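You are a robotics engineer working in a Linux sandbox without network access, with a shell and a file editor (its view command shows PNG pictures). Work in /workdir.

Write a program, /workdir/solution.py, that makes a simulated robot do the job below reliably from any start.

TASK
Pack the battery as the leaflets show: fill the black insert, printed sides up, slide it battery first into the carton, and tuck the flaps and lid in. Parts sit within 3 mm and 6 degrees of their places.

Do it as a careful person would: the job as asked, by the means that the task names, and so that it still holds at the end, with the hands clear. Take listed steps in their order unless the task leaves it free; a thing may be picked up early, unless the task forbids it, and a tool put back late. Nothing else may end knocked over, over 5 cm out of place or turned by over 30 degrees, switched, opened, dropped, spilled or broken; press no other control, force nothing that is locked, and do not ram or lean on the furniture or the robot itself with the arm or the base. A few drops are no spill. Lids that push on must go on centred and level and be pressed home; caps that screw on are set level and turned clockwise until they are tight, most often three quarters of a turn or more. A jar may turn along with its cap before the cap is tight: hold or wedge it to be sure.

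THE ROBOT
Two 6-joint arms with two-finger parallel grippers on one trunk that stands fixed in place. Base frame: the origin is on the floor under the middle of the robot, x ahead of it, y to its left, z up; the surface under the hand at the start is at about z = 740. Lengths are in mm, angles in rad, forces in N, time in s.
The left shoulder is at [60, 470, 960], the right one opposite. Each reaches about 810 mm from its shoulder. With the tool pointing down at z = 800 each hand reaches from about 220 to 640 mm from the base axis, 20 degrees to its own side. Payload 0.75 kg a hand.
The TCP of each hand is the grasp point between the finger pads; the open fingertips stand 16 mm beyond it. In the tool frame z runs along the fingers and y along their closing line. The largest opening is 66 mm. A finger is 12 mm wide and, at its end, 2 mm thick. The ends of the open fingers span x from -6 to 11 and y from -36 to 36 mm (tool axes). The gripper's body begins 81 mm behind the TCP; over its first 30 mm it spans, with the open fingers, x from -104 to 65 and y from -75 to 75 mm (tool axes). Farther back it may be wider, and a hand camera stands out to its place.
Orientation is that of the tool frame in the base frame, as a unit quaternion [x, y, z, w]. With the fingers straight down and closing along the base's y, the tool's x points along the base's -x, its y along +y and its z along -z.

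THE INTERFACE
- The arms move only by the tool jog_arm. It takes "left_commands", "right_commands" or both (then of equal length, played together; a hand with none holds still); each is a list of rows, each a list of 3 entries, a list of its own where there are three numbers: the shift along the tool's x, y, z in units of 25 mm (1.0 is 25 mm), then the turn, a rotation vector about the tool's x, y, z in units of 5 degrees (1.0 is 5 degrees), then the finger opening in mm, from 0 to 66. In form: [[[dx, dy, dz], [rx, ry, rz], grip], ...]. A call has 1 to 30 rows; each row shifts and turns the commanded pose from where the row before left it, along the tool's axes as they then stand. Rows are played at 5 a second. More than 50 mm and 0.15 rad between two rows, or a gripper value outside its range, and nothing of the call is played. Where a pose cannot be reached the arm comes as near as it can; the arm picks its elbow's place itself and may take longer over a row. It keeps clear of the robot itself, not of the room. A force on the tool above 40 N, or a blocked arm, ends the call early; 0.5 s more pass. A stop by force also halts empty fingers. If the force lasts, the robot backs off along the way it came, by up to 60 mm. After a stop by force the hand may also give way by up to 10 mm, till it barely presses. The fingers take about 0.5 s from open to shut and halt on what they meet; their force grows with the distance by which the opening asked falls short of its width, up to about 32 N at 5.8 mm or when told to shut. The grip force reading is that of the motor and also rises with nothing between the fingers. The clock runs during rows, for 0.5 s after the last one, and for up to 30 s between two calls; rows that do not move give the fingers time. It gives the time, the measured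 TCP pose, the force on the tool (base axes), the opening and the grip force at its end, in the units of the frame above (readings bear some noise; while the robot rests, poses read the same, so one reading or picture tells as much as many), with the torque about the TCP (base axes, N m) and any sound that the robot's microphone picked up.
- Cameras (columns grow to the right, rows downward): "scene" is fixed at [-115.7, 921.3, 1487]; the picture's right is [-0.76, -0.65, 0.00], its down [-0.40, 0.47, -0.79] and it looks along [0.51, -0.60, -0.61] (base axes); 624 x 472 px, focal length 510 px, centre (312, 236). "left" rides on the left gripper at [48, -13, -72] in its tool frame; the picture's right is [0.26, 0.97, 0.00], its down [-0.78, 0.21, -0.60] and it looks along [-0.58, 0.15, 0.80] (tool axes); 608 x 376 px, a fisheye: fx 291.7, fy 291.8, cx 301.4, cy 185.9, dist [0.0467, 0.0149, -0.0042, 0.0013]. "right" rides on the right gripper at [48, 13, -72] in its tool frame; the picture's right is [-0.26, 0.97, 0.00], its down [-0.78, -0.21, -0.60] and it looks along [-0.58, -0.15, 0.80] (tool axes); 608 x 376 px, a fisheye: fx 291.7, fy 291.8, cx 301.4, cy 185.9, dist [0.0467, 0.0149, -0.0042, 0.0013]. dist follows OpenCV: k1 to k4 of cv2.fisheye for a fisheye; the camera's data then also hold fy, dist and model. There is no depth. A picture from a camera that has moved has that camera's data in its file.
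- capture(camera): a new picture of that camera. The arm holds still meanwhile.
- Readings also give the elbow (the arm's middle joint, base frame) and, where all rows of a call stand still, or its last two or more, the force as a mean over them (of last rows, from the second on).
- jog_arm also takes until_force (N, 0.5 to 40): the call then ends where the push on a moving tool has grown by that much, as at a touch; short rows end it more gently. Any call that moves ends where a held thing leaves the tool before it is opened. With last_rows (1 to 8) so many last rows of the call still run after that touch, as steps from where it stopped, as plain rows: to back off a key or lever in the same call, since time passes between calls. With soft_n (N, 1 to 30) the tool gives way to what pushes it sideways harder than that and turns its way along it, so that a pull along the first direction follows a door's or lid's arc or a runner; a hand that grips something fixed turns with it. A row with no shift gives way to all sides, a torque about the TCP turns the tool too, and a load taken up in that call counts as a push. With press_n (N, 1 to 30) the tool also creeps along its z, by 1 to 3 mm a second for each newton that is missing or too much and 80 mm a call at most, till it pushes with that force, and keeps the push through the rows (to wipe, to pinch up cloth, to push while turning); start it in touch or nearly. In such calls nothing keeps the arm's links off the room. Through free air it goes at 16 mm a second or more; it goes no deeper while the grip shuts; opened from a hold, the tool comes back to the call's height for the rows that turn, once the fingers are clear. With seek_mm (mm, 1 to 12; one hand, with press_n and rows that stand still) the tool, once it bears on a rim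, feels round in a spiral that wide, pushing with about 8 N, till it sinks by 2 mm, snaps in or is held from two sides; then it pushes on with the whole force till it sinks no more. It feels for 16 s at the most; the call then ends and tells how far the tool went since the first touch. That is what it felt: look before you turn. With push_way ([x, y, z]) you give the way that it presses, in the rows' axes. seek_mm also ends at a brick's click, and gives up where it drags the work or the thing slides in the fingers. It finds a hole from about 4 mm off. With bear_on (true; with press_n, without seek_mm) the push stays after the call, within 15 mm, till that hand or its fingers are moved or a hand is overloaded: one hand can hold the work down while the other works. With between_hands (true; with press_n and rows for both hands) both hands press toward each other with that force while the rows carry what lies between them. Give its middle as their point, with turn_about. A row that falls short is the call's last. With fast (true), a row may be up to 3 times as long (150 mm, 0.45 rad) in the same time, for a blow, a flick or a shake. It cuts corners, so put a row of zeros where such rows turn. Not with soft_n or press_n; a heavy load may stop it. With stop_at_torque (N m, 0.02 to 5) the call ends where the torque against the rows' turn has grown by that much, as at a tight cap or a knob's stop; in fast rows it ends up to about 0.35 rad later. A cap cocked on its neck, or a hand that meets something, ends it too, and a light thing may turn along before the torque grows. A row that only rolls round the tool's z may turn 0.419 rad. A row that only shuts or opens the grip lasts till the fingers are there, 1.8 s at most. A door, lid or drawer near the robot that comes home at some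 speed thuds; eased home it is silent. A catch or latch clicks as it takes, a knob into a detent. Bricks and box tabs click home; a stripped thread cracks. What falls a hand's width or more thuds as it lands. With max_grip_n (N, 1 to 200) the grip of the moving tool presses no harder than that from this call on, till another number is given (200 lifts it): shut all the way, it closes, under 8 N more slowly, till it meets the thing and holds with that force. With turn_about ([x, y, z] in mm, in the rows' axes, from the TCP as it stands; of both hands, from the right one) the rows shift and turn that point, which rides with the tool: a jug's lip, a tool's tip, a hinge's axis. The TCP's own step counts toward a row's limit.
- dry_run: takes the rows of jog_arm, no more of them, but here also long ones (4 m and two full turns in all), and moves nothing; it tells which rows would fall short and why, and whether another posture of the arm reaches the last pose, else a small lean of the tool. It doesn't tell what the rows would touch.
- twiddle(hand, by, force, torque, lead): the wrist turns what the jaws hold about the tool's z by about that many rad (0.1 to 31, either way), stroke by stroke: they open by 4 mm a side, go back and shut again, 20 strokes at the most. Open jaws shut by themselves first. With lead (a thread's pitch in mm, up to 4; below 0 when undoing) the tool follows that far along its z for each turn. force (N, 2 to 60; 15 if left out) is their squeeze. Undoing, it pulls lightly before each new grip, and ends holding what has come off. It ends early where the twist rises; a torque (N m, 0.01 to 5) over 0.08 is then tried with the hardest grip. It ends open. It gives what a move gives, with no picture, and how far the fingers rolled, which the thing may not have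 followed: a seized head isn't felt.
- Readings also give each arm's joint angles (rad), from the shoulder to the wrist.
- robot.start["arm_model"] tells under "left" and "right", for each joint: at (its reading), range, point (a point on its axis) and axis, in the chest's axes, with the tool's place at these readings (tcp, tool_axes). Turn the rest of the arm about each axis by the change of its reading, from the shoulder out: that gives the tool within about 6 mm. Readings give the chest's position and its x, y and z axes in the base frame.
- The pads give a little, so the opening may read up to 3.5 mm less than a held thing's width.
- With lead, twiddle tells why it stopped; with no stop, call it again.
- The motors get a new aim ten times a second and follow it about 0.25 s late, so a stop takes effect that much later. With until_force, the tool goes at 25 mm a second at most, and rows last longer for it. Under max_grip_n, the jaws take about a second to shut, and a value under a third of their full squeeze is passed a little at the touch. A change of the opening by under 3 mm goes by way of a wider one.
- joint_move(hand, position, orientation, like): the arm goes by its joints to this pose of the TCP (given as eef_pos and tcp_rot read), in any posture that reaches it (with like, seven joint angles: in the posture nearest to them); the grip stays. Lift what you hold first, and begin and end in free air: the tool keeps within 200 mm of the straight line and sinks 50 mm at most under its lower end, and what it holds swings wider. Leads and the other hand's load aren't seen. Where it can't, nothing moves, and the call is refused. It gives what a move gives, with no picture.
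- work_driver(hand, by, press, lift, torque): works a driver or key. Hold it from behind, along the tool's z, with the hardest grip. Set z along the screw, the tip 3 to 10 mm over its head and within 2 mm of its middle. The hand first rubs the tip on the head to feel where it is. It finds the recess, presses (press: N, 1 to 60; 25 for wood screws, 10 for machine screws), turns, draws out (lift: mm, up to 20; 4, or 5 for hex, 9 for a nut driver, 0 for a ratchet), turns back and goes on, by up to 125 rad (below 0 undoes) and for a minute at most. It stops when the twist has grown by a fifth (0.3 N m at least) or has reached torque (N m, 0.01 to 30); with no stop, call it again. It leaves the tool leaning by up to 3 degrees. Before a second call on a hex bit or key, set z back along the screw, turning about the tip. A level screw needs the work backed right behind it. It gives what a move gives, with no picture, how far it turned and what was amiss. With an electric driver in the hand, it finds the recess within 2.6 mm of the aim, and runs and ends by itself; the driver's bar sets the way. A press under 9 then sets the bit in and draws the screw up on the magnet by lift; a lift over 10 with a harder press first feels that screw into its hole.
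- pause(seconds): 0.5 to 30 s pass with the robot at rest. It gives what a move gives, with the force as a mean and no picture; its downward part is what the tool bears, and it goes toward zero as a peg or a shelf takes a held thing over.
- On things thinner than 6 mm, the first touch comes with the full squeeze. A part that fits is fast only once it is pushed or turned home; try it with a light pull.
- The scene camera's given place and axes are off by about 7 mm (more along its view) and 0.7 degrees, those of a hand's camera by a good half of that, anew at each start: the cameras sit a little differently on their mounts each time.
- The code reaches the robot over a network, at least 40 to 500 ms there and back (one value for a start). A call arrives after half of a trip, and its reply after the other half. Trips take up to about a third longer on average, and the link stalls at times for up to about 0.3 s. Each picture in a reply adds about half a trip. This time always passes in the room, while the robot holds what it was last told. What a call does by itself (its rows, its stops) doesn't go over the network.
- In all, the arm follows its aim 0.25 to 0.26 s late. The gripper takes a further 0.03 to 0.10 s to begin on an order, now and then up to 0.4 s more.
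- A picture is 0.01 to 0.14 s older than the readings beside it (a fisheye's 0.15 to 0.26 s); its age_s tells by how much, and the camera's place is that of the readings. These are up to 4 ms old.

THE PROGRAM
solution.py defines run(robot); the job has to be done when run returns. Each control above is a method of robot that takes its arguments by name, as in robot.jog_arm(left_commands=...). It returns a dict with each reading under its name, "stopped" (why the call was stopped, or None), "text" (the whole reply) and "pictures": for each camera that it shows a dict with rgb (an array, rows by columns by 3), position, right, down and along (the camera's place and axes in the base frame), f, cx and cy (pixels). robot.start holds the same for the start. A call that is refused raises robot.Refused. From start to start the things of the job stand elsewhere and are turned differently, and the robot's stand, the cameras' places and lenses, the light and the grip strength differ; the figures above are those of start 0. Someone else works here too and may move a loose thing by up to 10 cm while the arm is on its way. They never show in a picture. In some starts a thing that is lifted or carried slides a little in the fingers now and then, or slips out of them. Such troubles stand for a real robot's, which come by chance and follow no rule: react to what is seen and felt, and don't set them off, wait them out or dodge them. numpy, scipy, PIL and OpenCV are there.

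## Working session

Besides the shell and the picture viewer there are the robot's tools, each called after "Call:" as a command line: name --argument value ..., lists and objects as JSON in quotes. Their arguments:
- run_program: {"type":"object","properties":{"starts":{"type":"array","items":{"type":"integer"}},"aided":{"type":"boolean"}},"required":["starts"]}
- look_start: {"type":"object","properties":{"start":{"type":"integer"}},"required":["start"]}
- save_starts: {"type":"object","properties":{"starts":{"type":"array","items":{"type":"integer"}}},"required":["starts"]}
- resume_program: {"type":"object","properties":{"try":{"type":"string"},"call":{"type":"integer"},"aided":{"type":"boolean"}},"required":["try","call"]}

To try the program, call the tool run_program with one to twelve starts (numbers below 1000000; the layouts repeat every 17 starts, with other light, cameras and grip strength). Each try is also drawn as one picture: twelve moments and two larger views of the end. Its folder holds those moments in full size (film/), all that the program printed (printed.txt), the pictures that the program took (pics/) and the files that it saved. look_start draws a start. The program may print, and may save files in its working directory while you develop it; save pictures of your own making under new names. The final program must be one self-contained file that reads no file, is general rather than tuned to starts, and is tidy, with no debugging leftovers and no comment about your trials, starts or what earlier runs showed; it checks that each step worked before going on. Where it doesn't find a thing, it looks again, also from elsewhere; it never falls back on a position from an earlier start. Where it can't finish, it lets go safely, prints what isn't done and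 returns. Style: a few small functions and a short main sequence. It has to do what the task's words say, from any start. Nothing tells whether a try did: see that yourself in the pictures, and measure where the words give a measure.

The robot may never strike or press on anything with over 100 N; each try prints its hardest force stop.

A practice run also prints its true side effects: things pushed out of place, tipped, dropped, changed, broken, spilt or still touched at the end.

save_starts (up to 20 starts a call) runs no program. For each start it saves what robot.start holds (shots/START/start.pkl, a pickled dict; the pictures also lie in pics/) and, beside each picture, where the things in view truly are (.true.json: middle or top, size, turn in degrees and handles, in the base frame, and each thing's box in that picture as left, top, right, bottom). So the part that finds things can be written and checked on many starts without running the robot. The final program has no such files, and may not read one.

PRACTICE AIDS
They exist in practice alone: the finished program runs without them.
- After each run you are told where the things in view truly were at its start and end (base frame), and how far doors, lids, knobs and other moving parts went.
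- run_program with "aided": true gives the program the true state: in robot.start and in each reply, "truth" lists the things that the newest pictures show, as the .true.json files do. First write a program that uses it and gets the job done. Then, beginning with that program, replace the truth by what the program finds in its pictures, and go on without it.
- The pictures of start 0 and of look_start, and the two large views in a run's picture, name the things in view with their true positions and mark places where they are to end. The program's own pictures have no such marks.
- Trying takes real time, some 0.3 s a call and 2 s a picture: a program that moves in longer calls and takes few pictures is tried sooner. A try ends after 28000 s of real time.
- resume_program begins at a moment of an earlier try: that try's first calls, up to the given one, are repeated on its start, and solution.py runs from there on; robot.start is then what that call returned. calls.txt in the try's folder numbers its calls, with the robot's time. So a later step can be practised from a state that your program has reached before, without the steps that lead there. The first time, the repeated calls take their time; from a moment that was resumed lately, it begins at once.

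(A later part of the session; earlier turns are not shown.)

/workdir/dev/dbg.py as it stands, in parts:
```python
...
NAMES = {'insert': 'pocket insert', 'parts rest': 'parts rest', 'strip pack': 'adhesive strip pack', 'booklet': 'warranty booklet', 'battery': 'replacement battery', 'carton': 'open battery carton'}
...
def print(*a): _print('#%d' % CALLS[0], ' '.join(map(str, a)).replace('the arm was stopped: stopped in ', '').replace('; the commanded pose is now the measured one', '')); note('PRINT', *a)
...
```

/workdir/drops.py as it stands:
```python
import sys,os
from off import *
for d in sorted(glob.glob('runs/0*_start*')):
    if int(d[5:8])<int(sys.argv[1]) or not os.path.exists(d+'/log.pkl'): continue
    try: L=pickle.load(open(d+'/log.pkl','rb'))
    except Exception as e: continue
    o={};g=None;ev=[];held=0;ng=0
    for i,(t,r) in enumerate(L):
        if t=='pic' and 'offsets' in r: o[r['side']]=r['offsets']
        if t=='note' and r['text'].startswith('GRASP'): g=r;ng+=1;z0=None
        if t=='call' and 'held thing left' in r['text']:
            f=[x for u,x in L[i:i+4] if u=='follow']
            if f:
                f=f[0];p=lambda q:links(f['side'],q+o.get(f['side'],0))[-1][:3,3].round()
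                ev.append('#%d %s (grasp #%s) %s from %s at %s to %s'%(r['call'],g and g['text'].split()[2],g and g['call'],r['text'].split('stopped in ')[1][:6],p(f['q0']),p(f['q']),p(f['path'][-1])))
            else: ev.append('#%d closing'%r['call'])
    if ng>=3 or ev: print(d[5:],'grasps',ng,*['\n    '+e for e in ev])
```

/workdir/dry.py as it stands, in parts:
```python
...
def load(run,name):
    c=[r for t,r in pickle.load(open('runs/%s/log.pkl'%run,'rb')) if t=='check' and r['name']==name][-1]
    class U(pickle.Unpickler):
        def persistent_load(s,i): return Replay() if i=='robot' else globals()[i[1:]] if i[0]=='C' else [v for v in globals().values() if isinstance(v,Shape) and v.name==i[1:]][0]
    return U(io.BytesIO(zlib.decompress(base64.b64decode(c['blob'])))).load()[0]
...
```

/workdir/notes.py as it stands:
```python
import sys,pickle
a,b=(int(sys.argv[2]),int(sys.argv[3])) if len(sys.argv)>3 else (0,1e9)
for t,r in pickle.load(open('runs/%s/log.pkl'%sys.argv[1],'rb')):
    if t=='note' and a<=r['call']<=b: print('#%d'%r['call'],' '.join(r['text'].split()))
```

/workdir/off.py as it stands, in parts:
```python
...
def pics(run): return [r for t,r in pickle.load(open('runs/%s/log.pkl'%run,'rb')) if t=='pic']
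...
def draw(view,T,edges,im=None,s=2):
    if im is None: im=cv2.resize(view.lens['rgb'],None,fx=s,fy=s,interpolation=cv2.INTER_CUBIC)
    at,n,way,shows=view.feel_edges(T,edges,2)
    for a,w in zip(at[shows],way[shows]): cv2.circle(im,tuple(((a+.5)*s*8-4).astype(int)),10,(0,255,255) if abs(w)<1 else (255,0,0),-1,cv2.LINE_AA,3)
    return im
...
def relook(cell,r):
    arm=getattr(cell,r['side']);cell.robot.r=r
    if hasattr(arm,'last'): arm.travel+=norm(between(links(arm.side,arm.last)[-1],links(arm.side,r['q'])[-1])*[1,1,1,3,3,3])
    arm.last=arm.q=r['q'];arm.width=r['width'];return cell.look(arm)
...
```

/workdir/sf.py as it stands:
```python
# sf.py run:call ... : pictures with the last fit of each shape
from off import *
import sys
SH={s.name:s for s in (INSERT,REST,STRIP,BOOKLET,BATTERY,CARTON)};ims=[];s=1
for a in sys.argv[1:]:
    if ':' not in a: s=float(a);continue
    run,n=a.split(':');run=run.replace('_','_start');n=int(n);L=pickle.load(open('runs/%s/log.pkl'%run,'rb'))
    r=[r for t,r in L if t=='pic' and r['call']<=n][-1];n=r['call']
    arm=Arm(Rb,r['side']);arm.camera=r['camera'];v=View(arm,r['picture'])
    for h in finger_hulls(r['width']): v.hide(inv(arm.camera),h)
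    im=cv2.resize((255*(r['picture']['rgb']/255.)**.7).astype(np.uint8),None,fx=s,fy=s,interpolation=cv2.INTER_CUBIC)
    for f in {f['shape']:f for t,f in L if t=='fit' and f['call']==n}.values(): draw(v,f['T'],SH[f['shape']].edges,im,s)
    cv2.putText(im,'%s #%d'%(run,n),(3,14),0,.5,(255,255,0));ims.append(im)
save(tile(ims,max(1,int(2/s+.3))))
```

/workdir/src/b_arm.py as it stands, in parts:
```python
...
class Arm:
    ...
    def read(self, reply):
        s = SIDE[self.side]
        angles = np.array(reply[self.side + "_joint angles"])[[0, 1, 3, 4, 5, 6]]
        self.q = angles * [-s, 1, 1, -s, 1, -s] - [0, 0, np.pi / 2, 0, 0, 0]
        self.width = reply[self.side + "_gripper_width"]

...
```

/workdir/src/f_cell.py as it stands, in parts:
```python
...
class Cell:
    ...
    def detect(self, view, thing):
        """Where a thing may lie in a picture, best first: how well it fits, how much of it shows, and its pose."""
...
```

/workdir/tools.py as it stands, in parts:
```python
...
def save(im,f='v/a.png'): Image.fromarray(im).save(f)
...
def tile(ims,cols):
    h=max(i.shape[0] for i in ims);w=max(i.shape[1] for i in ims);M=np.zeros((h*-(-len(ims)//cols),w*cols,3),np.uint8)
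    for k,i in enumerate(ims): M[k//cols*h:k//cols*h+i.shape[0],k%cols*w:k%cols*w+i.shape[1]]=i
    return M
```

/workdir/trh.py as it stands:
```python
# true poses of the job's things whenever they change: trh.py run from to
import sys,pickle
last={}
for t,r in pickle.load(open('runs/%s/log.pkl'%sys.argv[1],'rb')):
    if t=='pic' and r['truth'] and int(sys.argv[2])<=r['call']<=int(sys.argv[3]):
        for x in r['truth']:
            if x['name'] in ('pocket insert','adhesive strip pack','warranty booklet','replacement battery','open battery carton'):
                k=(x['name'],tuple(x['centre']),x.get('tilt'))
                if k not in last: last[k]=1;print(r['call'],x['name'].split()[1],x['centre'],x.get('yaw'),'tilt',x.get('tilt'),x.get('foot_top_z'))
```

```bash
cd /workdir && python3 notes.py 049_start34 66 110 | grep -v fingers | cut -c1-170; python3 trh.py 049_start34 71 78 | cut -c1-120; python3 sf.py 049_34:71 049_34:77 049_34:443 049_35:55 049_39:86 049_40:190 1
```

```text
#70 PRINT Trying again: DROP booklet at [447. 106. 781.]
#71 track l insert False 0.79 217/241 [ 5.75 -2.88 0.06 -0.07 -0.43 -0.11]
#71 track l insert False 0.79 217/241 [ 5.75 -2.89 0.06 -0.08 -0.43 -0.11]
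#71 track l insert False 0.79 217/241 [ 5.75 -2.88 0.06 -0.07 -0.43 -0.11]
#71 track l parts rest True 0.67 52/70 [-0.34 -0.36 0.82 0.02 0.06 -0.04]
#71 track l booklet True 0.82 141/164 [-0.01 -0.01 0.17 0.13 0.45 0.01]
#71 track l booklet True 0.82 141/164 [0. 0. 0.01 0.05 0.04 0. ]
#71 ADOPT booklet True [449.92 108.04 760.65 0.11 2.04 -81.02] -> [449.91 108.04 760.82 0.25 2.48 -81. ] astray
#73 track l insert True 0.81 213/233 [ 5.26 -2.3 -0.55 0.04 -0.35 -0.02]
#73 track l booklet True 0.80 139/164 [ 0.27 0.44 0.77 0.09 2.6 -0.03]
#75 track l insert True 0.80 201/222 [-0.81 1.88 0.02 0.43 0.25 0.11]
#75 track l booklet True 0.72 102/129 [ 0.33 0.26 1.35 -0.58 4.18 -0.15]
#77 track l insert True 0.84 192/208 [-0.09 -1.91 0.62 -0.22 -0.1 0.16]
#77 track l booklet False 0.64 93/134 [-1.52 -0.16 1.1 -0.92 6.43 -0.25]
#80 PRINT Trying again: the booklet is not where it was
#81 track l insert True 0.75 220/249 [ 0.8 0.76 -0.35 -0.14 -0.14 -0.17]
#81 track l parts rest True 0.64 49/70 [-2.62 -0.47 0.9 0.06 0.07 0.3 ]
#81 track l booklet True 0.71 90/112 [-0. 0. -0.05 -0.01 -0.35 0.02]
#81 track l booklet True 0.71 91/113 [-0. -0.01 -0.04 -0.03 -0.06 -0.02]
#81 ADOPT booklet True [450.04 107.83 760.54 -0.14 3.43 -81.02] -> [450.04 107.84 760.47 -0.16 3.08 -81.01] astray
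#83 track l insert True 0.75 196/224 [ 0.29 -0.89 -0.03 -0.15 0.03 -0.05]
#83 track l booklet True 0.67 94/124 [-0.16 -0.11 1.42 0.02 4.24 -0.19]
#85 track l insert True 0.79 202/225 [-0.77 0.52 -0.09 0.08 0.03 0.16]
#85 track l booklet True 0.73 104/132 [-0.19 0.48 1.36 -0.27 2.91 0.06]
#87 track l insert True 0.84 195/211 [-0.34 -0.31 0.04 0.08 0.07 -0.05]
#87 track l booklet False 0.62 93/134 [ 0.35 0.14 1.97 0.07 6.19 -0.05]
#90 PRINT Trying again: the booklet is not where it was
#91 track l insert True 0.75 224/252 [ 0.2 0.66 0.05 0.03 -0.01 -0.16]
#91 track l parts rest True 0.64 50/71 [-0.42 0.17 0.61 0.04 0.06 -0.03]
#95 track l insert True 0.62 143/172 [ 0.51 0.26 0.57 0.61 -0.3 -0.2 ]
#95 track l parts rest True 0.83 110/128 [-0.27 -0.24 -0.51 -0.02 0.06 -0.13]
#95 track l booklet True 0.80 138/164 [ 0.01 -0.02 0.01 -0.13 -1.49 0.01]
#95 track l booklet True 0.80 138/164 [ 0. -0.01 0.05 -0.15 -0.73 -0. ]
#95 ADOPT booklet True [450.68 108.13 759.33 0.19 1.13 -81.17] -> [450.66 108.12 759.32 0.04 -0.3 -81.17] astray
#99 track l insert True 0.77 195/220 [-0.86 -0.79 -0.11 -0.18 0.06 0.23]
#99 track l booklet True 0.69 93/121 [-0.05 -0.2 3.24 -0.7 6.67 -0.05]
#101 track l insert True 0.78 198/222 [-0.05 1.48 -0.18 0.33 0.1 -0.12]
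#101 track l booklet True 0.64 92/123 [ 0.55 -0.2 0.9 0.42 3.4 -0.04]
#103 track l insert True 0.84 193/209 [-0.1 -0.67 0.51 -0.04 -0.05 0.13]
#103 track l booklet False 0.62 89/126 [0.2 0.13 2.53 0.39 7.27 0.08]
#106 PRINT Trying again: the booklet is not where it was
#107 track l insert True 0.75 223/251 [-0.32 -0.55 -0.29 -0.11 -0.06 -0.14]
#107 track l parts rest True 0.65 50/70 [-0.3 0.21 0.34 0.02 0.05 0.06]
71 insert [332.0, 108.0, 759.0] -164.0 tilt 7 [740.0, 779.0]
71 battery [417.0, 294.0, 762.0] -81.0 tilt 0 [760.0, 765.0]
71 booklet [448.0, 110.0, 761.0] -81.0 tilt 0 [760.0, 763.0]
71 strip [403.0, 192.0, 761.0] -81.0 tilt 0 [760.0, 762.0]
71 strip [462.0, 200.0, 761.0] -81.0 tilt 0 [760.0, 762.0]
71 battery [370.0, 490.0, 780.0] 180.0 tilt 0 [770.0, 790.0]
```

View /workdir/v/a.png

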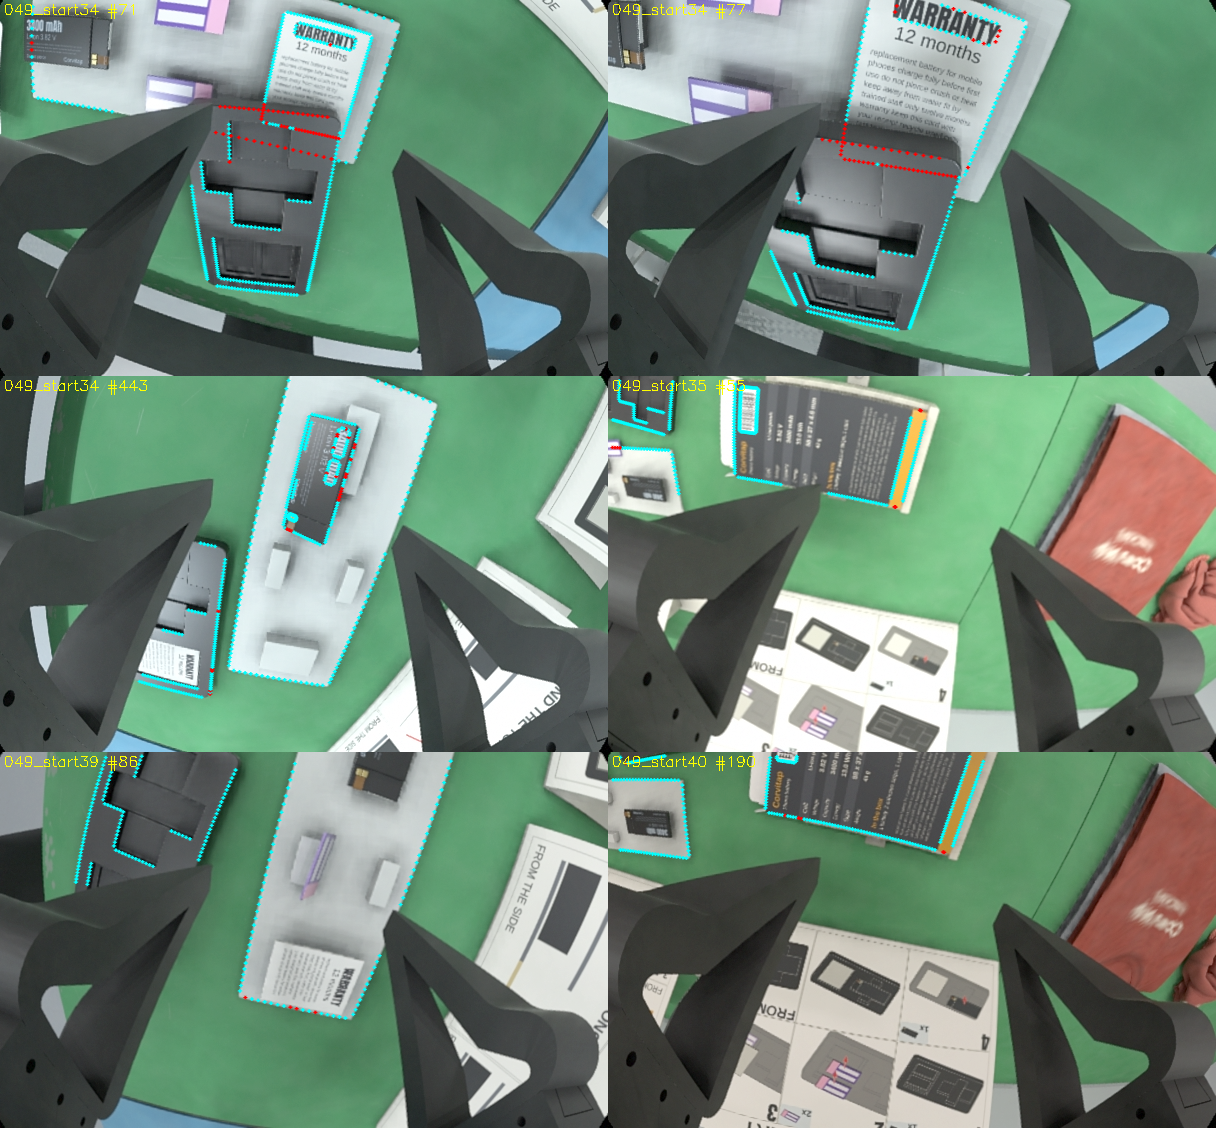

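```bash
cd /workdir && for n in 032 036 046 047; do python3 drops.py $n | grep -B1 "#" | grep -v "^--" | cut -c1-130; done; python3 trh.py 049_start35 55 141 | grep strip | awk '{print}' | uniq -f1 | cut -c1-100 | head -24;  python3 trh.py 049_start39 38 90 | grep strip | uniq -f1 | cut -c1-100 | tail -12; python3 trh.py 049_start40 190 200 | grep book | uniq -f1 | head -3; python3 trh.py 049_start34 443 565 | grep "battery" | grep -v "780.0" | uniq -f1; python3 notes.py 049_start41 272 280 | cut -c1-170 | head -24
```

```text
032_start10 grasps 6 
    #43 strip (grasp #40) row 14 from [551. 160. 776.] at [450. 159. 810.] to [370. 141. 773.]
032_start8 grasps 13 
    #187 insert (grasp #186) row 6  from [341.  51. 751.] at [341.  51. 765.] to [341.  51. 765.] 
    #251 insert (grasp #250) row 4  from [340.  49. 753.] at [341.  46. 766.] to [340.  49. 767.] 
    #311 insert (grasp #310) row 4  from [340.  47. 752.] at [341.  45. 767.] to [340.  47. 766.]
036_start14 grasps 7 
    #169 insert (grasp #156) row 8  from [330. 284. 785.] at [330. 302. 785.] to [330. 327. 784.]
036_start3 grasps 13 
    #101 strip (grasp #98) row 11 from [385. -51. 776.] at [273. -69. 778.] to [273. -66. 774.] 
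    #178 battery (grasp #175) row 12 from [392.  52. 774.] at [272.  28. 773.] to [273.  26. 771.]
036_start4 grasps 8 
    #161 booklet (grasp #155) row 14 from [338. 160. 780.] at [419.  56. 781.] to [453.  10. 770.]
040_start8 grasps 1 
    #250 None (grasp #None) row 2  from [341.  50. 755.] at [343.  50. 775.] to [343.  50. 775.]
046_start18 grasps 11 
    #332 insert (grasp #331) row 4  from [358.  52. 754.] at [358.  50. 770.] to [358.  52. 768.]
046_start23 grasps 10 
    #526 insert (grasp #496) row 6  from [320. 178. 786.] at [322. 192. 788.] to [322. 195. 788.]
046_start24 grasps 9 
    #173 battery (grasp #170) row 10 from [445. 157. 771.] at [366.  99. 779.] to [329.  69. 775.]
047_start30 grasps 7 
    #199 insert (grasp #186) row 12 from [322. 279. 786.] at [322. 308. 787.] to [323. 331. 786.]
047_start31 grasps 8 
    #33 insert (grasp #30) row 9  from [340.  51. 757.] at [340.  52. 809.] to [352. 154. 759.]
049_start34 grasps 12 
    #511 battery (grasp #432) row 4  from [401. 266. 761.] at [393. 258. 776.] to [393. 258. 778.] 
    #531 battery (grasp #432) row 2  from [397. 287. 760.] at [390. 278. 775.] to [389. 279. 777.]
049_start41 grasps 8 
    #175 booklet (grasp #170) row 5  from [312.   8. 782.] at [330.  14. 764.] to [331.  11. 764.]
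036_start14 grasps 7 
    #169 insert (grasp #156) row 8  from [330. 284. 785.] at [330. 302. 785.] to [330. 327. 784.]
036_start3 grasps 13 
    #101 strip (grasp #98) row 11 from [385. -51. 776.] at [273. -69. 778.] to [273. -66. 774.] 
    #178 battery (grasp #175) row 12 from [392.  52. 774.] at [272.  28. 773.] to [273.  26. 771.]
036_start4 grasps 8 
    #161 booklet (grasp #155) row 14 from [338. 160. 780.] at [419.  56. 781.] to [453.  10. 770.]
040_start8 grasps 1 
    #250 None (grasp #None) row 2  from [341.  50. 755.] at [343.  50. 775.] to [343.  50. 775.]
046_start18 grasps 11 
    #332 insert (grasp #331) row 4  from [358.  52. 754.] at [358.  50. 770.] to [358.  52. 768.]
046_start23 grasps 10 
    #526 insert (grasp #496) row 6  from [320. 178. 786.] at [322. 192. 788.] to [322. 195. 788.]
046_start24 grasps 9 
    #173 battery (grasp #170) row 10 from [445. 157. 771.] at [366.  99. 779.] to [329.  69. 775.]
047_start30 grasps 7 
    #199 insert (grasp #186) row 12 from [322. 279. 786.] at [322. 308. 787.] to [323. 331. 786.]
047_start31 grasps 8 
    #33 insert (grasp #30) row 9  from [340.  51. 757.] at [340.  52. 809.] to [352. 154. 759.]
049_start34 grasps 12 
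    #511 battery (grasp #432) row 4  from [401. 266. 761.] at [393. 258. 776.] to [393. 258. 778.] 
    #531 battery (grasp #432) row 2  from [397. 287. 760.] at [390. 278. 775.] to [389. 279. 777.]
049_start41 grasps 8 
    #175 booklet (grasp #170) row 5  from [312.   8. 782.] at [330.  14. 764.] to [331.  11. 764.]
046_start18 grasps 11 
    #332 insert (grasp #331) row 4  from [358.  52. 754.] at [358.  50. 770.] to [358.  52. 768.]
046_start23 grasps 10 
    #526 insert (grasp #496) row 6  from [320. 178. 786.] at [322. 192. 788.] to [322. 195. 788.]
046_start24 grasps 9 
    #173 battery (grasp #170) row 10 from [445. 157. 771.] at [366.  99. 779.] to [329.  69. 775.]
047_start30 grasps 7 
    #199 insert (grasp #186) row 12 from [322. 279. 786.] at [322. 308. 787.] to [323. 331. 786.]
047_start31 grasps 8 
    #33 insert (grasp #30) row 9  from [340.  51. 757.] at [340.  52. 809.] to [352. 154. 759.]
049_start34 grasps 12 
    #511 battery (grasp #432) row 4  from [401. 266. 761.] at [393. 258. 776.] to [393. 258. 778.] 
    #531 battery (grasp #432) row 2  from [397. 287. 760.] at [390. 278. 775.] to [389. 279. 777.]
049_start41 grasps 8 
    #175 booklet (grasp #170) row 5  from [312.   8. 782.] at [330.  14. 764.] to [331.  11. 764.]
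047_start30 grasps 7 
    #199 insert (grasp #186) row 12 from [322. 279. 786.] at [322. 308. 787.] to [323. 331. 786.]
047_start31 grasps 8 
    #33 insert (grasp #30) row 9  from [340.  51. 757.] at [340.  52. 809.] to [352. 154. 759.]
049_start34 grasps 12 
    #511 battery (grasp #432) row 4  from [401. 266. 761.] at [393. 258. 776.] to [393. 258. 778.] 
    #531 battery (grasp #432) row 2  from [397. 287. 760.] at [390. 278. 775.] to [389. 279. 777.]
049_start41 grasps 8 
    #175 booklet (grasp #170) row 5  from [312.   8. 782.] at [330.  14. 764.] to [331.  11. 764.]
55 strip [453.0, -43.0, 761.0] -88.0 tilt 0 [760.0, 762.0]
55 strip [428.0, -18.0, 747.0] -85.0 tilt 0 [746.0, 748.0]
72 strip [430.0, -20.0, 758.0] -85.0 tilt 1 [757.0, 760.0]
74 strip [468.0, -43.0, 755.0] -88.0 tilt 40 [746.0, 764.0]
74 strip [340.0, -38.0, 776.0] -99.0 tilt 3 [774.0, 778.0]
76 strip [349.0, -22.0, 761.0] -99.0 tilt 2 [759.0, 762.0]
91 strip [344.0, -21.0, 745.0] -100.0 tilt 0 [744.0, 746.0]
38 strip [458.0, 148.0, 761.0] -91.0 tilt 0 [760.0, 762.0]
38 strip [491.0, 131.0, 747.0] -93.0 tilt 0 [746.0, 748.0]
55 strip [468.0, 147.0, 758.0] -95.0 tilt 67 [746.0, 771.0]
55 strip [491.0, 131.0, 757.0] -93.0 tilt 1 [756.0, 759.0]
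57 strip [336.0, 57.0, 776.0] -102.0 tilt 0 [775.0, 777.0]
59 strip [338.0, 70.0, 761.0] -103.0 tilt 1 [760.0, 763.0]
75 strip [337.0, 72.0, 747.0] -99.0 tilt 4 [744.0, 749.0]
190 booklet [363.0, -29.0, 753.0] -85.0 tilt 18 [740.0, 766.0]
443 battery [404.0, 265.0, 758.0] -81.0 tilt 34 [746.0, 770.0]
454 battery [405.0, 267.0, 759.0] -81.0 tilt 36 [746.0, 771.0]
467 battery [403.0, 267.0, 758.0] -81.0 tilt 33 [746.0, 770.0]
489 battery [398.0, 271.0, 756.0] -81.0 tilt 27 [746.0, 767.0]
516 battery [398.0, 271.0, 757.0] -81.0 tilt 27 [746.0, 767.0]
536 battery [397.0, 274.0, 756.0] -81.0 tilt 26 [746.0, 767.0]
549 battery [397.0, 274.0, 757.0] -79.0 tilt 27 [746.0, 767.0]
#273 fingers (15.2,) w 15.3 [-1.03 0.83 -0.11] F 0.1
#276 fingers (66,) w 66.2 [ 0.72 -0.64 1.74] F 0.1
#276 PRINT Trying again: DROP insert at [321. 224. 789.]
#277 track l carton True 1.00 84/84 [-0.26 0.83 0.01 -0.02 0. -0.27]
#277 track l parts rest True 0.87 39/39 [ 0. -0.31 -0. -0. 0. -0.06]
#277 track l insert True 1.00 206/206 [ 0.24 -0.04 -0.63 0.04 -0.01 -0.09]
#277 track l insert True 1.00 206/206 [ 0.01 -0.03 -0.14 0.05 -0.05 0.01]
#277 ADOPT insert True [318.14 237.26 739.35 0.89 -0.61 -89.7 ] -> [318.12 236.69 739.78 0.01 -0. -89.83] level
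#278 track l carton True 1.00 84/84 [-0.11 0.08 0.11 -0.02 -0. -0.18]
#278 track l insert True 1.00 206/206 [-0.18 -0.11 -0.19 0.04 -0.04 0.02]
#278 track l parts rest True 0.87 39/39 [ 0. -0.09 -0. 0. 0. -0.04]
#278 track l battery True 0.85 83/95 [-0.02 -0.07 0.1 -1.07 0.27 0.02]
#278 track l battery True 0.85 83/95 [-0.02 -0.05 -0. -0.76 0.18 0.02]
#278 ADOPT battery True [317.79 276.24 748.27 -0.87 0.92 -90. ] -> [317.73 276.25 748.37 -1.78 1.18 -89.99] astray
#278 track l insert True 1.00 206/206 [-0.03 -0.01 -0.07 0.04 -0.05 0.02]
#278 misfit battery True [ 0.68 -0.21 1.13 -0.21 0.88 -0.22] 0.85 83/95
#279 track l carton True 1.00 84/84 [-0.05 0.03 0.09 -0.02 -0. -0.16]
#279 track l insert True 1.00 206/206 [-0.22 -0.15 -0.23 0.04 -0.03 -0.03]
#279 track l parts rest True 0.87 39/39 [ 0. 0. -0. 0. 0. -0.01]
#279 track l booklet True 1.00 164/164 [ 0.27 -0.13 -0.03 0.04 0. -0.27]
#279 track l booklet True 1.00 164/164 [ 0. -0. -0.01 0.04 0. 0.01]
#279 ADOPT booklet True [318.14 187.54 748.03 1.98 1.05 -89.82] -> [318.01 187.26 746.93 0. -0. -90.1 ] level
#279 track l insert True 1.00 206/206 [-0.04 -0.03 -0.09 0.04 -0.04 -0.01]
#279 misfit booklet False [-0.73 -0.14 1. 1.84 0.95 -0.03] 1.00 164/164
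```

```bash
cd /workdir && cat > t45.py <<'E'
# rerun detection on logged pictures: run checkpoint thing calls...
exec(open("dry.py").read().split("PATH=[]")[0])
import sys
run,chk,idx=sys.argv[1].replace('_','_start'),sys.argv[2],int(sys.argv[3])
c=load(run,chk);thing=(c.parts+[c.insert])[idx];P=[r for r in pics(run) if int(sys.argv[4])<=r['call']<=int(sys.argv[5])];ims=[]
for r in P:
    arm=getattr(c,r['side']);arm.offsets=r['offsets'];arm.camera=r['camera'];v=relook(c,r)
    F=c.detect(v,thing)
    tr=[(t['centre'],t['yaw'],t['tilt']) for t in r['truth'] if t['name']==NAMES[thing.shape.name]]
    eu=lambda T:np.r_[T[:3,3],Rotation.from_matrix(T[:3,:3]).as_euler('xyz',degrees=True)].round()
    print(r['call'],tr,*['| %.2f %.2f %s'%(f,s,' '.join(str(eu(p)).split())) for f,s,p in F[:2]])
    if tr and F and len(ims)<4:
        im=(255*(r['picture']['rgb']/255.)**.9).astype(np.uint8);draw(v,inv(v.pose)@F[0][2],thing.shape.edges,im,1);ims.append(im)
if ims: save(tile(ims,2))
E
python3 t45.py 049_40 trouble4 2 190 220 | cut -c1-200
```

```text
190 [([363.0, -29.0, 753.0], -85.0, 18)] | 0.00 0.00 [428. -99. 760. 0. -0. -88.]
194 [([363.0, -29.0, 753.0], -85.0, 18)] | 0.65 0.90 [300. 135. 767. 3. -0. 9.] | 0.54 0.78 [260. 132. 761. 5. -3. 9.]
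196 [([363.0, -29.0, 753.0], -85.0, 18)] | 0.61 0.71 [300. 141. 763. 6. 1. 7.] | 0.52 1.00 [667. -39. 756. 7. 12. 76.]
198 [([363.0, -29.0, 753.0], -85.0, 18)] | 0.63 1.00 [257. 133. 765. 8. -3. 8.] | 0.59 1.00 [294. 141. 762. 8. 4. 11.]
200 [([363.0, -29.0, 753.0], -85.0, 18)] | 0.68 0.59 [429. -44. 755. 2. -2. 95.] | 0.48 1.00 [429. 27. 762. 8. -16. 8.]
202 [([363.0, -29.0, 753.0], -85.0, 18)] | 0.35 1.00 [288. 151. 764. -3. 1. 100.] | 0.28 1.00 [264. 158. 758. -4. -1. 100.]
204 [([363.0, -29.0, 753.0], -85.0, 18)] | 0.64 0.90 [338. 364. 762. -5. 8. -94.] | 0.63 0.98 [342. 391. 768. 1. 5. -92.]
206 [([363.0, -29.0, 753.0], -85.0, 18)] | 0.34 0.86 [108. 360. 762. -6. 2. -92.] | 0.00 0.00 [428. -99. 760. 0. -0. -88.]
208 [([363.0, -29.0, 753.0], -85.0, 18)] | 0.28 1.00 [416. 464. 760. 0. 1. 89.] | 0.24 1.00 [598. 380. 766. 1. 2. -14.]
210 [([363.0, -29.0, 753.0], -85.0, 18)] | 0.59 0.82 [341. 430. 761. -1. 1. -91.] | 0.43 0.59 [631. 364. 764. -5. 3. 73.]
213 [([363.0, -29.0, 753.0], -85.0, 18)] | 0.65 1.00 [306. 130. 781. -2. 3. 10.] | 0.52 1.00 [427. -35. 755. -3. -2. 95.]
215 [([363.0, -29.0, 753.0], -85.0, 18)] | 0.65 0.76 [302. 141. 762. 5. -3. 7.] | 0.47 1.00 [ 430. -108. 759. -0. -1. -88.]
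217 [([363.0, -29.0, 753.0], -85.0, 18)] | 0.62 1.00 [435. -92. 759. 19. 4. -89.] | 0.50 0.82 [647. -29. 759. 1. 0. 84.]
219 [([363.0, -29.0, 753.0], -85.0, 18)] | 0.65 1.00 [262. 132. 768. 4. -6. 8.] | 0.62 1.00 [299. 140. 766. 6. -0. 9.]
```

```bash
cd /workdir && wc -l src/*.py && cat src/g_job.py
```

```text
  110 src/a_core.py
  115 src/b_arm.py
  109 src/c_shapes.py
  216 src/d_vision.py
   54 src/e_grips.py
  284 src/f_cell.py
  296 src/g_job.py
   25 src/h_main.py
 1209 total


# ---------------------------------------------------------------- filling the insert

def survey(cell):
    """Find the carton, the insert, the parts rest and the parts on it."""
    cell.search(cell.carton)
    cell.search(cell.insert)
    cell.search(cell.rest, lambda place: heading(place) < 0)
    cell.parts = [Thing(shape, cell.rest.pose @ stand, seat) for shape, stand, seat in CONTENTS]
    for part in cell.parts:
        find_part(cell, part)


def find_part(cell, part):
    twins = [other for other in cell.parts if other is not part and other.shape is part.shape and not other.lost]
    view = cell.search(part, lambda place: all(norm((place - cell.place(twin))[:2, 3]) > 7 for twin in twins))
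    part.seated = cell.on_insert(part.pose) and lies_in_pocket(cell, view, part)


def lies_in_pocket(cell, view, part):
    cell.track(view, cell.insert)
    fit, twist, _ = view.align(inv(view.pose) @ cell.insert.pose @ part.seat, part.shape.on_black, IN_POCKET, 5, 36)
    risen = (apply(motion(twist), part.shape.corners) - part.shape.corners)[:, 2].max()
    return fit > .7 and abs(twist[:2]).max() < 2.6 and abs(twist[5]) < 5 and risen < SEATED[part.shape]


def find_strays(cell):
    """Find what has fallen or been moved; a booklet that may cover a stray strip pack goes back on the rest."""
    *strips, booklet, battery = cell.parts
    if cell.insert.lost:
        cell.search(cell.insert)
        for part in cell.parts:
            if part.seated and depth(cell.carton, cell.insert.pose) < 0:
                part.pose = cell.place(part)
                part.lose()
    for part in (battery, booklet):
        if part.lost:
            find_part(cell, part)
    if booklet.seated:
        return
    if cell.on_insert(booklet.pose, 20) and not all(strip.seated for strip in strips):
        stand = cell.rest.pose @ CONTENTS[2][1]
        cell.put_down(cell.pick(booklet, GRIPS[BOOKLET], stand), stand)
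    for strip in strips:
        if strip.lost:
            find_part(cell, strip)


def merit(cell, parts, thing, place):
    """How well parts could be put into their pockets, and the insert into the carton, if a thing lay at a place."""
    was, thing.pose = thing.pose, place
    merits = [cell.choose(part, GRIPS[part.shape], cell.insert.pose @ part.seat)[0] for part in parts]
    merits.append(cell.choose(cell.insert, FULL_GRIPS, entry(cell.carton, 0), entry(cell.carton, 90))[0])
    thing.pose = was
    return np.maximum(merits, -60).sum()


def set_out_insert(cell, parts):
    """Bring the insert to where it is out of the way of these parts and their pockets are within easy reach, unless it lies well."""
    def handling(place):
        return cell.choose(insert, GRIPS[INSERT], place)[0]

    insert, parts = cell.insert, [part for part in parts if not cell.on_insert(part.pose)]
    places = [cell.rest.pose @ pose(along, -aside) for aside in (190, 150, 120) for along in range(-150, 101, 50)]
    places = [pose(*place[:2, 3], TABLE, yaw=heading(place)) for place in places if apart(Thing(INSERT, place), cell.carton, 80)
              and all(apart(Thing(INSERT, place), part, 5) for part in parts)]
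    best = max(places, default=insert.home, key=lambda place: merit(cell, parts, insert, place) + handling(place))
    lies_well = (merit(cell, parts, insert, insert.pose) > merit(cell, parts, insert, best) - (20 if insert.grips_tried else 8)
                 and abs(heading(insert.pose) + 90) < 30 and insert.doubt is LEVEL and apart(insert, cell.carton, 45))
    if not lies_well and handling(best) > -np.inf:
        arm = cell.pick(insert, GRIPS[INSERT], best)
        cell.put_down(arm, best)
        cell.sight(cell.look(arm), insert)


def drag_out(cell, part):
    """Drag a part that the fingers can't get round into its pocket, if that is near, or else to where they can."""
    def level(shift):
        return cell.clearance(apply(shift @ part.pose, grid(3, 1 / 6).reshape(-1, 3) * part.shape.size), part).min()

    seat = cell.insert.pose @ part.seat
    if norm((seat - part.pose)[:2, 3]) < 14 and norm(between(seat, part.pose)[3:]) < 30:
        shift = seat @ inv(pose(*part.pose[:3, 3], yaw=heading(part.pose)))
    else:
        shifts = [pose(far * np.cos(turn), far * np.sin(turn)) for far in (8, 16, 28) for turn in np.arange(8) * np.pi / 4]
        shift = max(shifts, key=lambda shift: merit(cell, [part], part, shift @ part.pose) + 20 * min(level(shift), 0))
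    cell.rub(part, [shift], 4)
    part.pose = shift @ part.pose
    part.lose()
    raise Trouble("the %s was hemmed in" % part.shape.name)


def fill(cell, part):
    """Put a part into its pocket."""
    def over_pocket(height=0):
        return up(cell.release_pose(arm, insert.pose @ part.seat), height)

    insert = cell.insert
    if cell.choose(part, GRIPS[part.shape], insert.pose @ part.seat)[0] == -np.inf:
        drag_out(cell, part)
    arm = cell.pick(part, GRIPS[part.shape], insert.pose @ part.seat)
    cell.travel(arm, over_pocket(25) @ pose(-18), 780)
    cell.sight(cell.check_hold(arm), insert)
    arm.move(over_pocket(8))
    cell.track(cell.check_hold(arm), insert)
    if part.shape is BATTERY:
        arm.settle(over_pocket(8))
    arm.move(over_pocket(), step=5)
    arm.settle(over_pocket())
    cell.release(arm, insert.pose @ part.seat)
    part.seated = lies_in_pocket(cell, cell.look(arm), part)
    if not part.seated:
        part.lose()
        raise Trouble("the %s does not lie in its pocket" % part.shape.name)


def rub_in(cell, strips, booklet):
    """Rub the booklet round, so that strip packs that have jumped under it slip back into their pockets."""
    for _ in range(3):
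        cell.rub(booklet, [pose(7 * np.cos(turn), 7 * np.sin(turn)) for turn in np.arange(19) * np.pi / 3], 5)
    for strip in strips:
        strip.lost, strip.seated = False, True


# ---------------------------------------------------------------- loading the carton

def mouth(carton):
    """The frame of the carton's mouth: on its lower edge, with y into the carton."""
    return carton.pose @ pose(0, 99, 0, yaw=180)


def entry(carton, deep, lift=2.6):
    """The insert's pose when its battery end is so deep in the carton."""
    return mouth(carton) @ pose(0, deep - 93.5, lift, yaw=-90)


def depth(carton, place):
    """How deep the battery end of an insert is in the carton's mouth; below zero it is outside."""
    aside, deep, height = apply(inv(mouth(carton)) @ place, [-93.5, 0, 0])
    return deep if abs(aside) < 20 and height > -6 else -99


def fingertip(x, y, z, pitch=20):
    """The pose of the shut hand, its camera toward the carton, with the leading corner of its tip at a point."""
    return pose(x, y, z, pitch=pitch, yaw=-90) @ pose(4.8)


def sight_carton(cell, hand):
    """Look at the carton's mouth from a hand pose in the mouth's frame."""
    cell.travel(cell.left, mouth(cell.carton) @ hand, 805)
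    view = cell.look(cell.left)
    cell.sight(view, cell.carton, 12)
    return view


def slide_in(cell, arm, goal):
    """Slide the held insert to a depth; where it catches, draw back and try higher and lower."""
    for higher in (0, 1.5, -1.3, 2.7):
        if higher:
            arm.move(entry(cell.carton, reached - 6, 2.4 + higher) @ inv(arm.hold), step=4, free=False)
        arm.move(entry(cell.carton, goal, 2.4 + higher) @ inv(arm.hold), step=4, free=False)
        reached = depth(cell.carton, arm.pose @ arm.hold)
        if reached > goal - 7:
            return reached
    if reached < 15:
        arm.move(entry(cell.carton, -25) @ inv(arm.hold), step=4, free=False)
    raise Trouble("the insert catches in the carton's mouth")


def bring_to_mouth(cell):
    """Carry the full insert by its middle rib and line it up before the carton; gives the arm."""
    for hand in (pose(0, 20, 100, pitch=25, yaw=-90), pose(20, 0, 50, pitch=10, yaw=-90)):
        sight_carton(cell, hand)
    arm = cell.pick(cell.insert, FULL_GRIPS, entry(cell.carton, 90))
    cell.travel(arm, entry(cell.carton, -45, 6) @ inv(arm.hold), 785)
    for goal, lift in ((-12, 4), (-3, 2.6), (-3, 2.6)):
        cell.track(cell.check_hold(arm), cell.carton)
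        arm.move(entry(cell.carton, goal, lift) @ inv(arm.hold), step=4)
    arm.settle(entry(cell.carton, -3) @ inv(arm.hold), .8)
    return arm


def slide(cell, arm, *goals):
    """Slide the held insert to these depths and let go of it."""
    for goal in goals:
        reached = slide_in(cell, arm, goal)
    arm.move(arm.pose, free=False)
    cell.release(arm, entry(cell.carton, reached, 1))


def take_tail(cell):
    """Grip the half inserted insert by its tail, which may have sunk, and level it; gives the arm."""
    if cell.insert.doubt is LEVEL:
        cell.belief.forget(cell.insert, TIPPED)
        cell.insert.doubt = TIPPED
    arm = cell.grasp(cell.insert, TAIL_GRIPS, entry(cell.carton, 160))
    arm.move(entry(cell.carton, depth(cell.carton, cell.insert.pose)) @ inv(arm.hold), step=3, free=False)
    cell.track(cell.check_hold(arm, False), cell.carton)
    return arm


def fill_insert(cell):
    """Put in the parts that are not yet in their pockets."""
    *strips, booklet, _ = cell.parts
    loose = [part for part in cell.parts if not part.seated]
    if loose:
        set_out_insert(cell, loose)
    if booklet.seated and strips[0].lost:
        rub_in(cell, strips, booklet)
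    for part in loose:
        if not part.seated:
            fill(cell, part)


def load_carton(cell):
    """Do what is still to do till the full insert is so far in that it can't tip the carton."""
    if depth(cell.carton, cell.insert.pose) > 115:
        return
    find_strays(cell)
    if depth(cell.carton, cell.insert.pose) < 0:
        fill_insert(cell)
        slide(cell, bring_to_mouth(cell), 11, 45, 97)
    slide(cell, take_tail(cell), 160)


def push_home(cell):
    """Push the insert in with the shut fingertips. Each stroke starts low and rises, to lift the insert where it catches."""
    def pusher(y, rise=0):
        return mouth(cell.carton) @ fingertip(0, y, np.interp(y, [-110, -50], [-1, 6]) + rise, np.interp(y, [-110, -15], [15, 35]))

    arm = cell.left
    arm.grip = 0
    cell.travel(arm, pusher(depth(cell.carton, cell.insert.pose) - 210), 810)
    for _ in range(10):
        reached = (inv(mouth(cell.carton)) @ arm.pose @ pose(-4.8))[1, 3]
        if reached > 1.5:
            return arm.move(pusher(-15, 3), pusher(-25, 35))
        arm.move(pusher(reached - 5, 4), pusher(reached - 5), pusher(min(reached + 38, 10), 4), step=6, free=False)
    raise Trouble("the insert does not go all the way in")


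# ---------------------------------------------------------------- shutting the carton

def sight_mouth(cell):
    cell.left.grip = 0
    return sight_carton(cell, fingertip(0, -25, 80, 22))


def open_flaps(cell):
    """The sides whose flaps still stand out over the mat."""
    view = sight_mouth(cell)
    beside = np.array([[(side * (54 + out / 4), -out, z) for out in (8, 10, 12) for z in (9, 11, 13)] for side in (1, -1)])
    green = np.median(tones(view.colours(mouth(cell.carton), beside))[..., 1], axis=1)
    return [side for side, tone in zip((1, -1), green) if tone < .9]


def fold_flaps(cell):
    """Sweep each side flap round into the mouth."""
    arm = cell.left
    arm.grip = 0
    for side in (1, -1):
        sight_carton(cell, fingertip(side * 72, 0, 46, 22))
        at = mouth(cell.carton)
        arm.move(at @ fingertip(side * 72, -8, 8), step=6)
        arm.move(*[at @ fingertip(side * x, y, 8) for x, y in ((58, -9), (50, -8), (44, -5), (43, 0), (43, 3))], step=5, free=False)
        arm.move(at @ fingertip(side * 36, -20, 10), at @ fingertip(side * 30, -20, 35), step=8)
    if open_flaps(cell):
        raise Trouble("a side flap still stands open")


def white_band(cell):
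    """From where to where along the carton the white lid and its tongue show from above."""
    view = sight_mouth(cell)
    ys = np.arange(-24, 16, .25)
    points = np.array([[(x, y, 19) for x in range(8, 44, 3)] for y in ys])
    white = np.median(view.colours(mouth(cell.carton), points).min(2), axis=1)
    band = ys[white > .6 * white.max()]
    return band.min(), band.max()


def tuck_lid(cell):
    """Bend the tongue over with one leaning finger, then raise the lid from below and press it shut."""
    arm, finger = cell.left, pose(roll=38) @ pose(0, 29, 0)
    arm.grip = 58
    sight_carton(cell, pose(0, -40, 35) @ finger)
    at = mouth(cell.carton)
    arm.move(at @ pose(0, -40, -8) @ finger, step=8)
    for stroke in (((-26, -7), (-25, 0), (-23, 7), (-19, 13), (-14, 15), (-11, 13), (-9, 11)),
                   ((-27, 14), (-27, -5)),
                   ((-14, -4), (-13, 1), (-11.5, 5), (-9.5, 7.5), (-7.5, 9), (-5, 10), (7, 10))):
        arm.move(*[at @ pose(0, y, z) @ finger for y, z in stroke], step=4, free=False)
    arm.move(at @ pose(0, -18, 10) @ finger, at @ pose(0, -22, 35) @ finger, step=8)
    outer, inner = white_band(cell)
    if outer < -8 or inner > 2.5:
        raise Trouble("the lid is not tucked in")
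```

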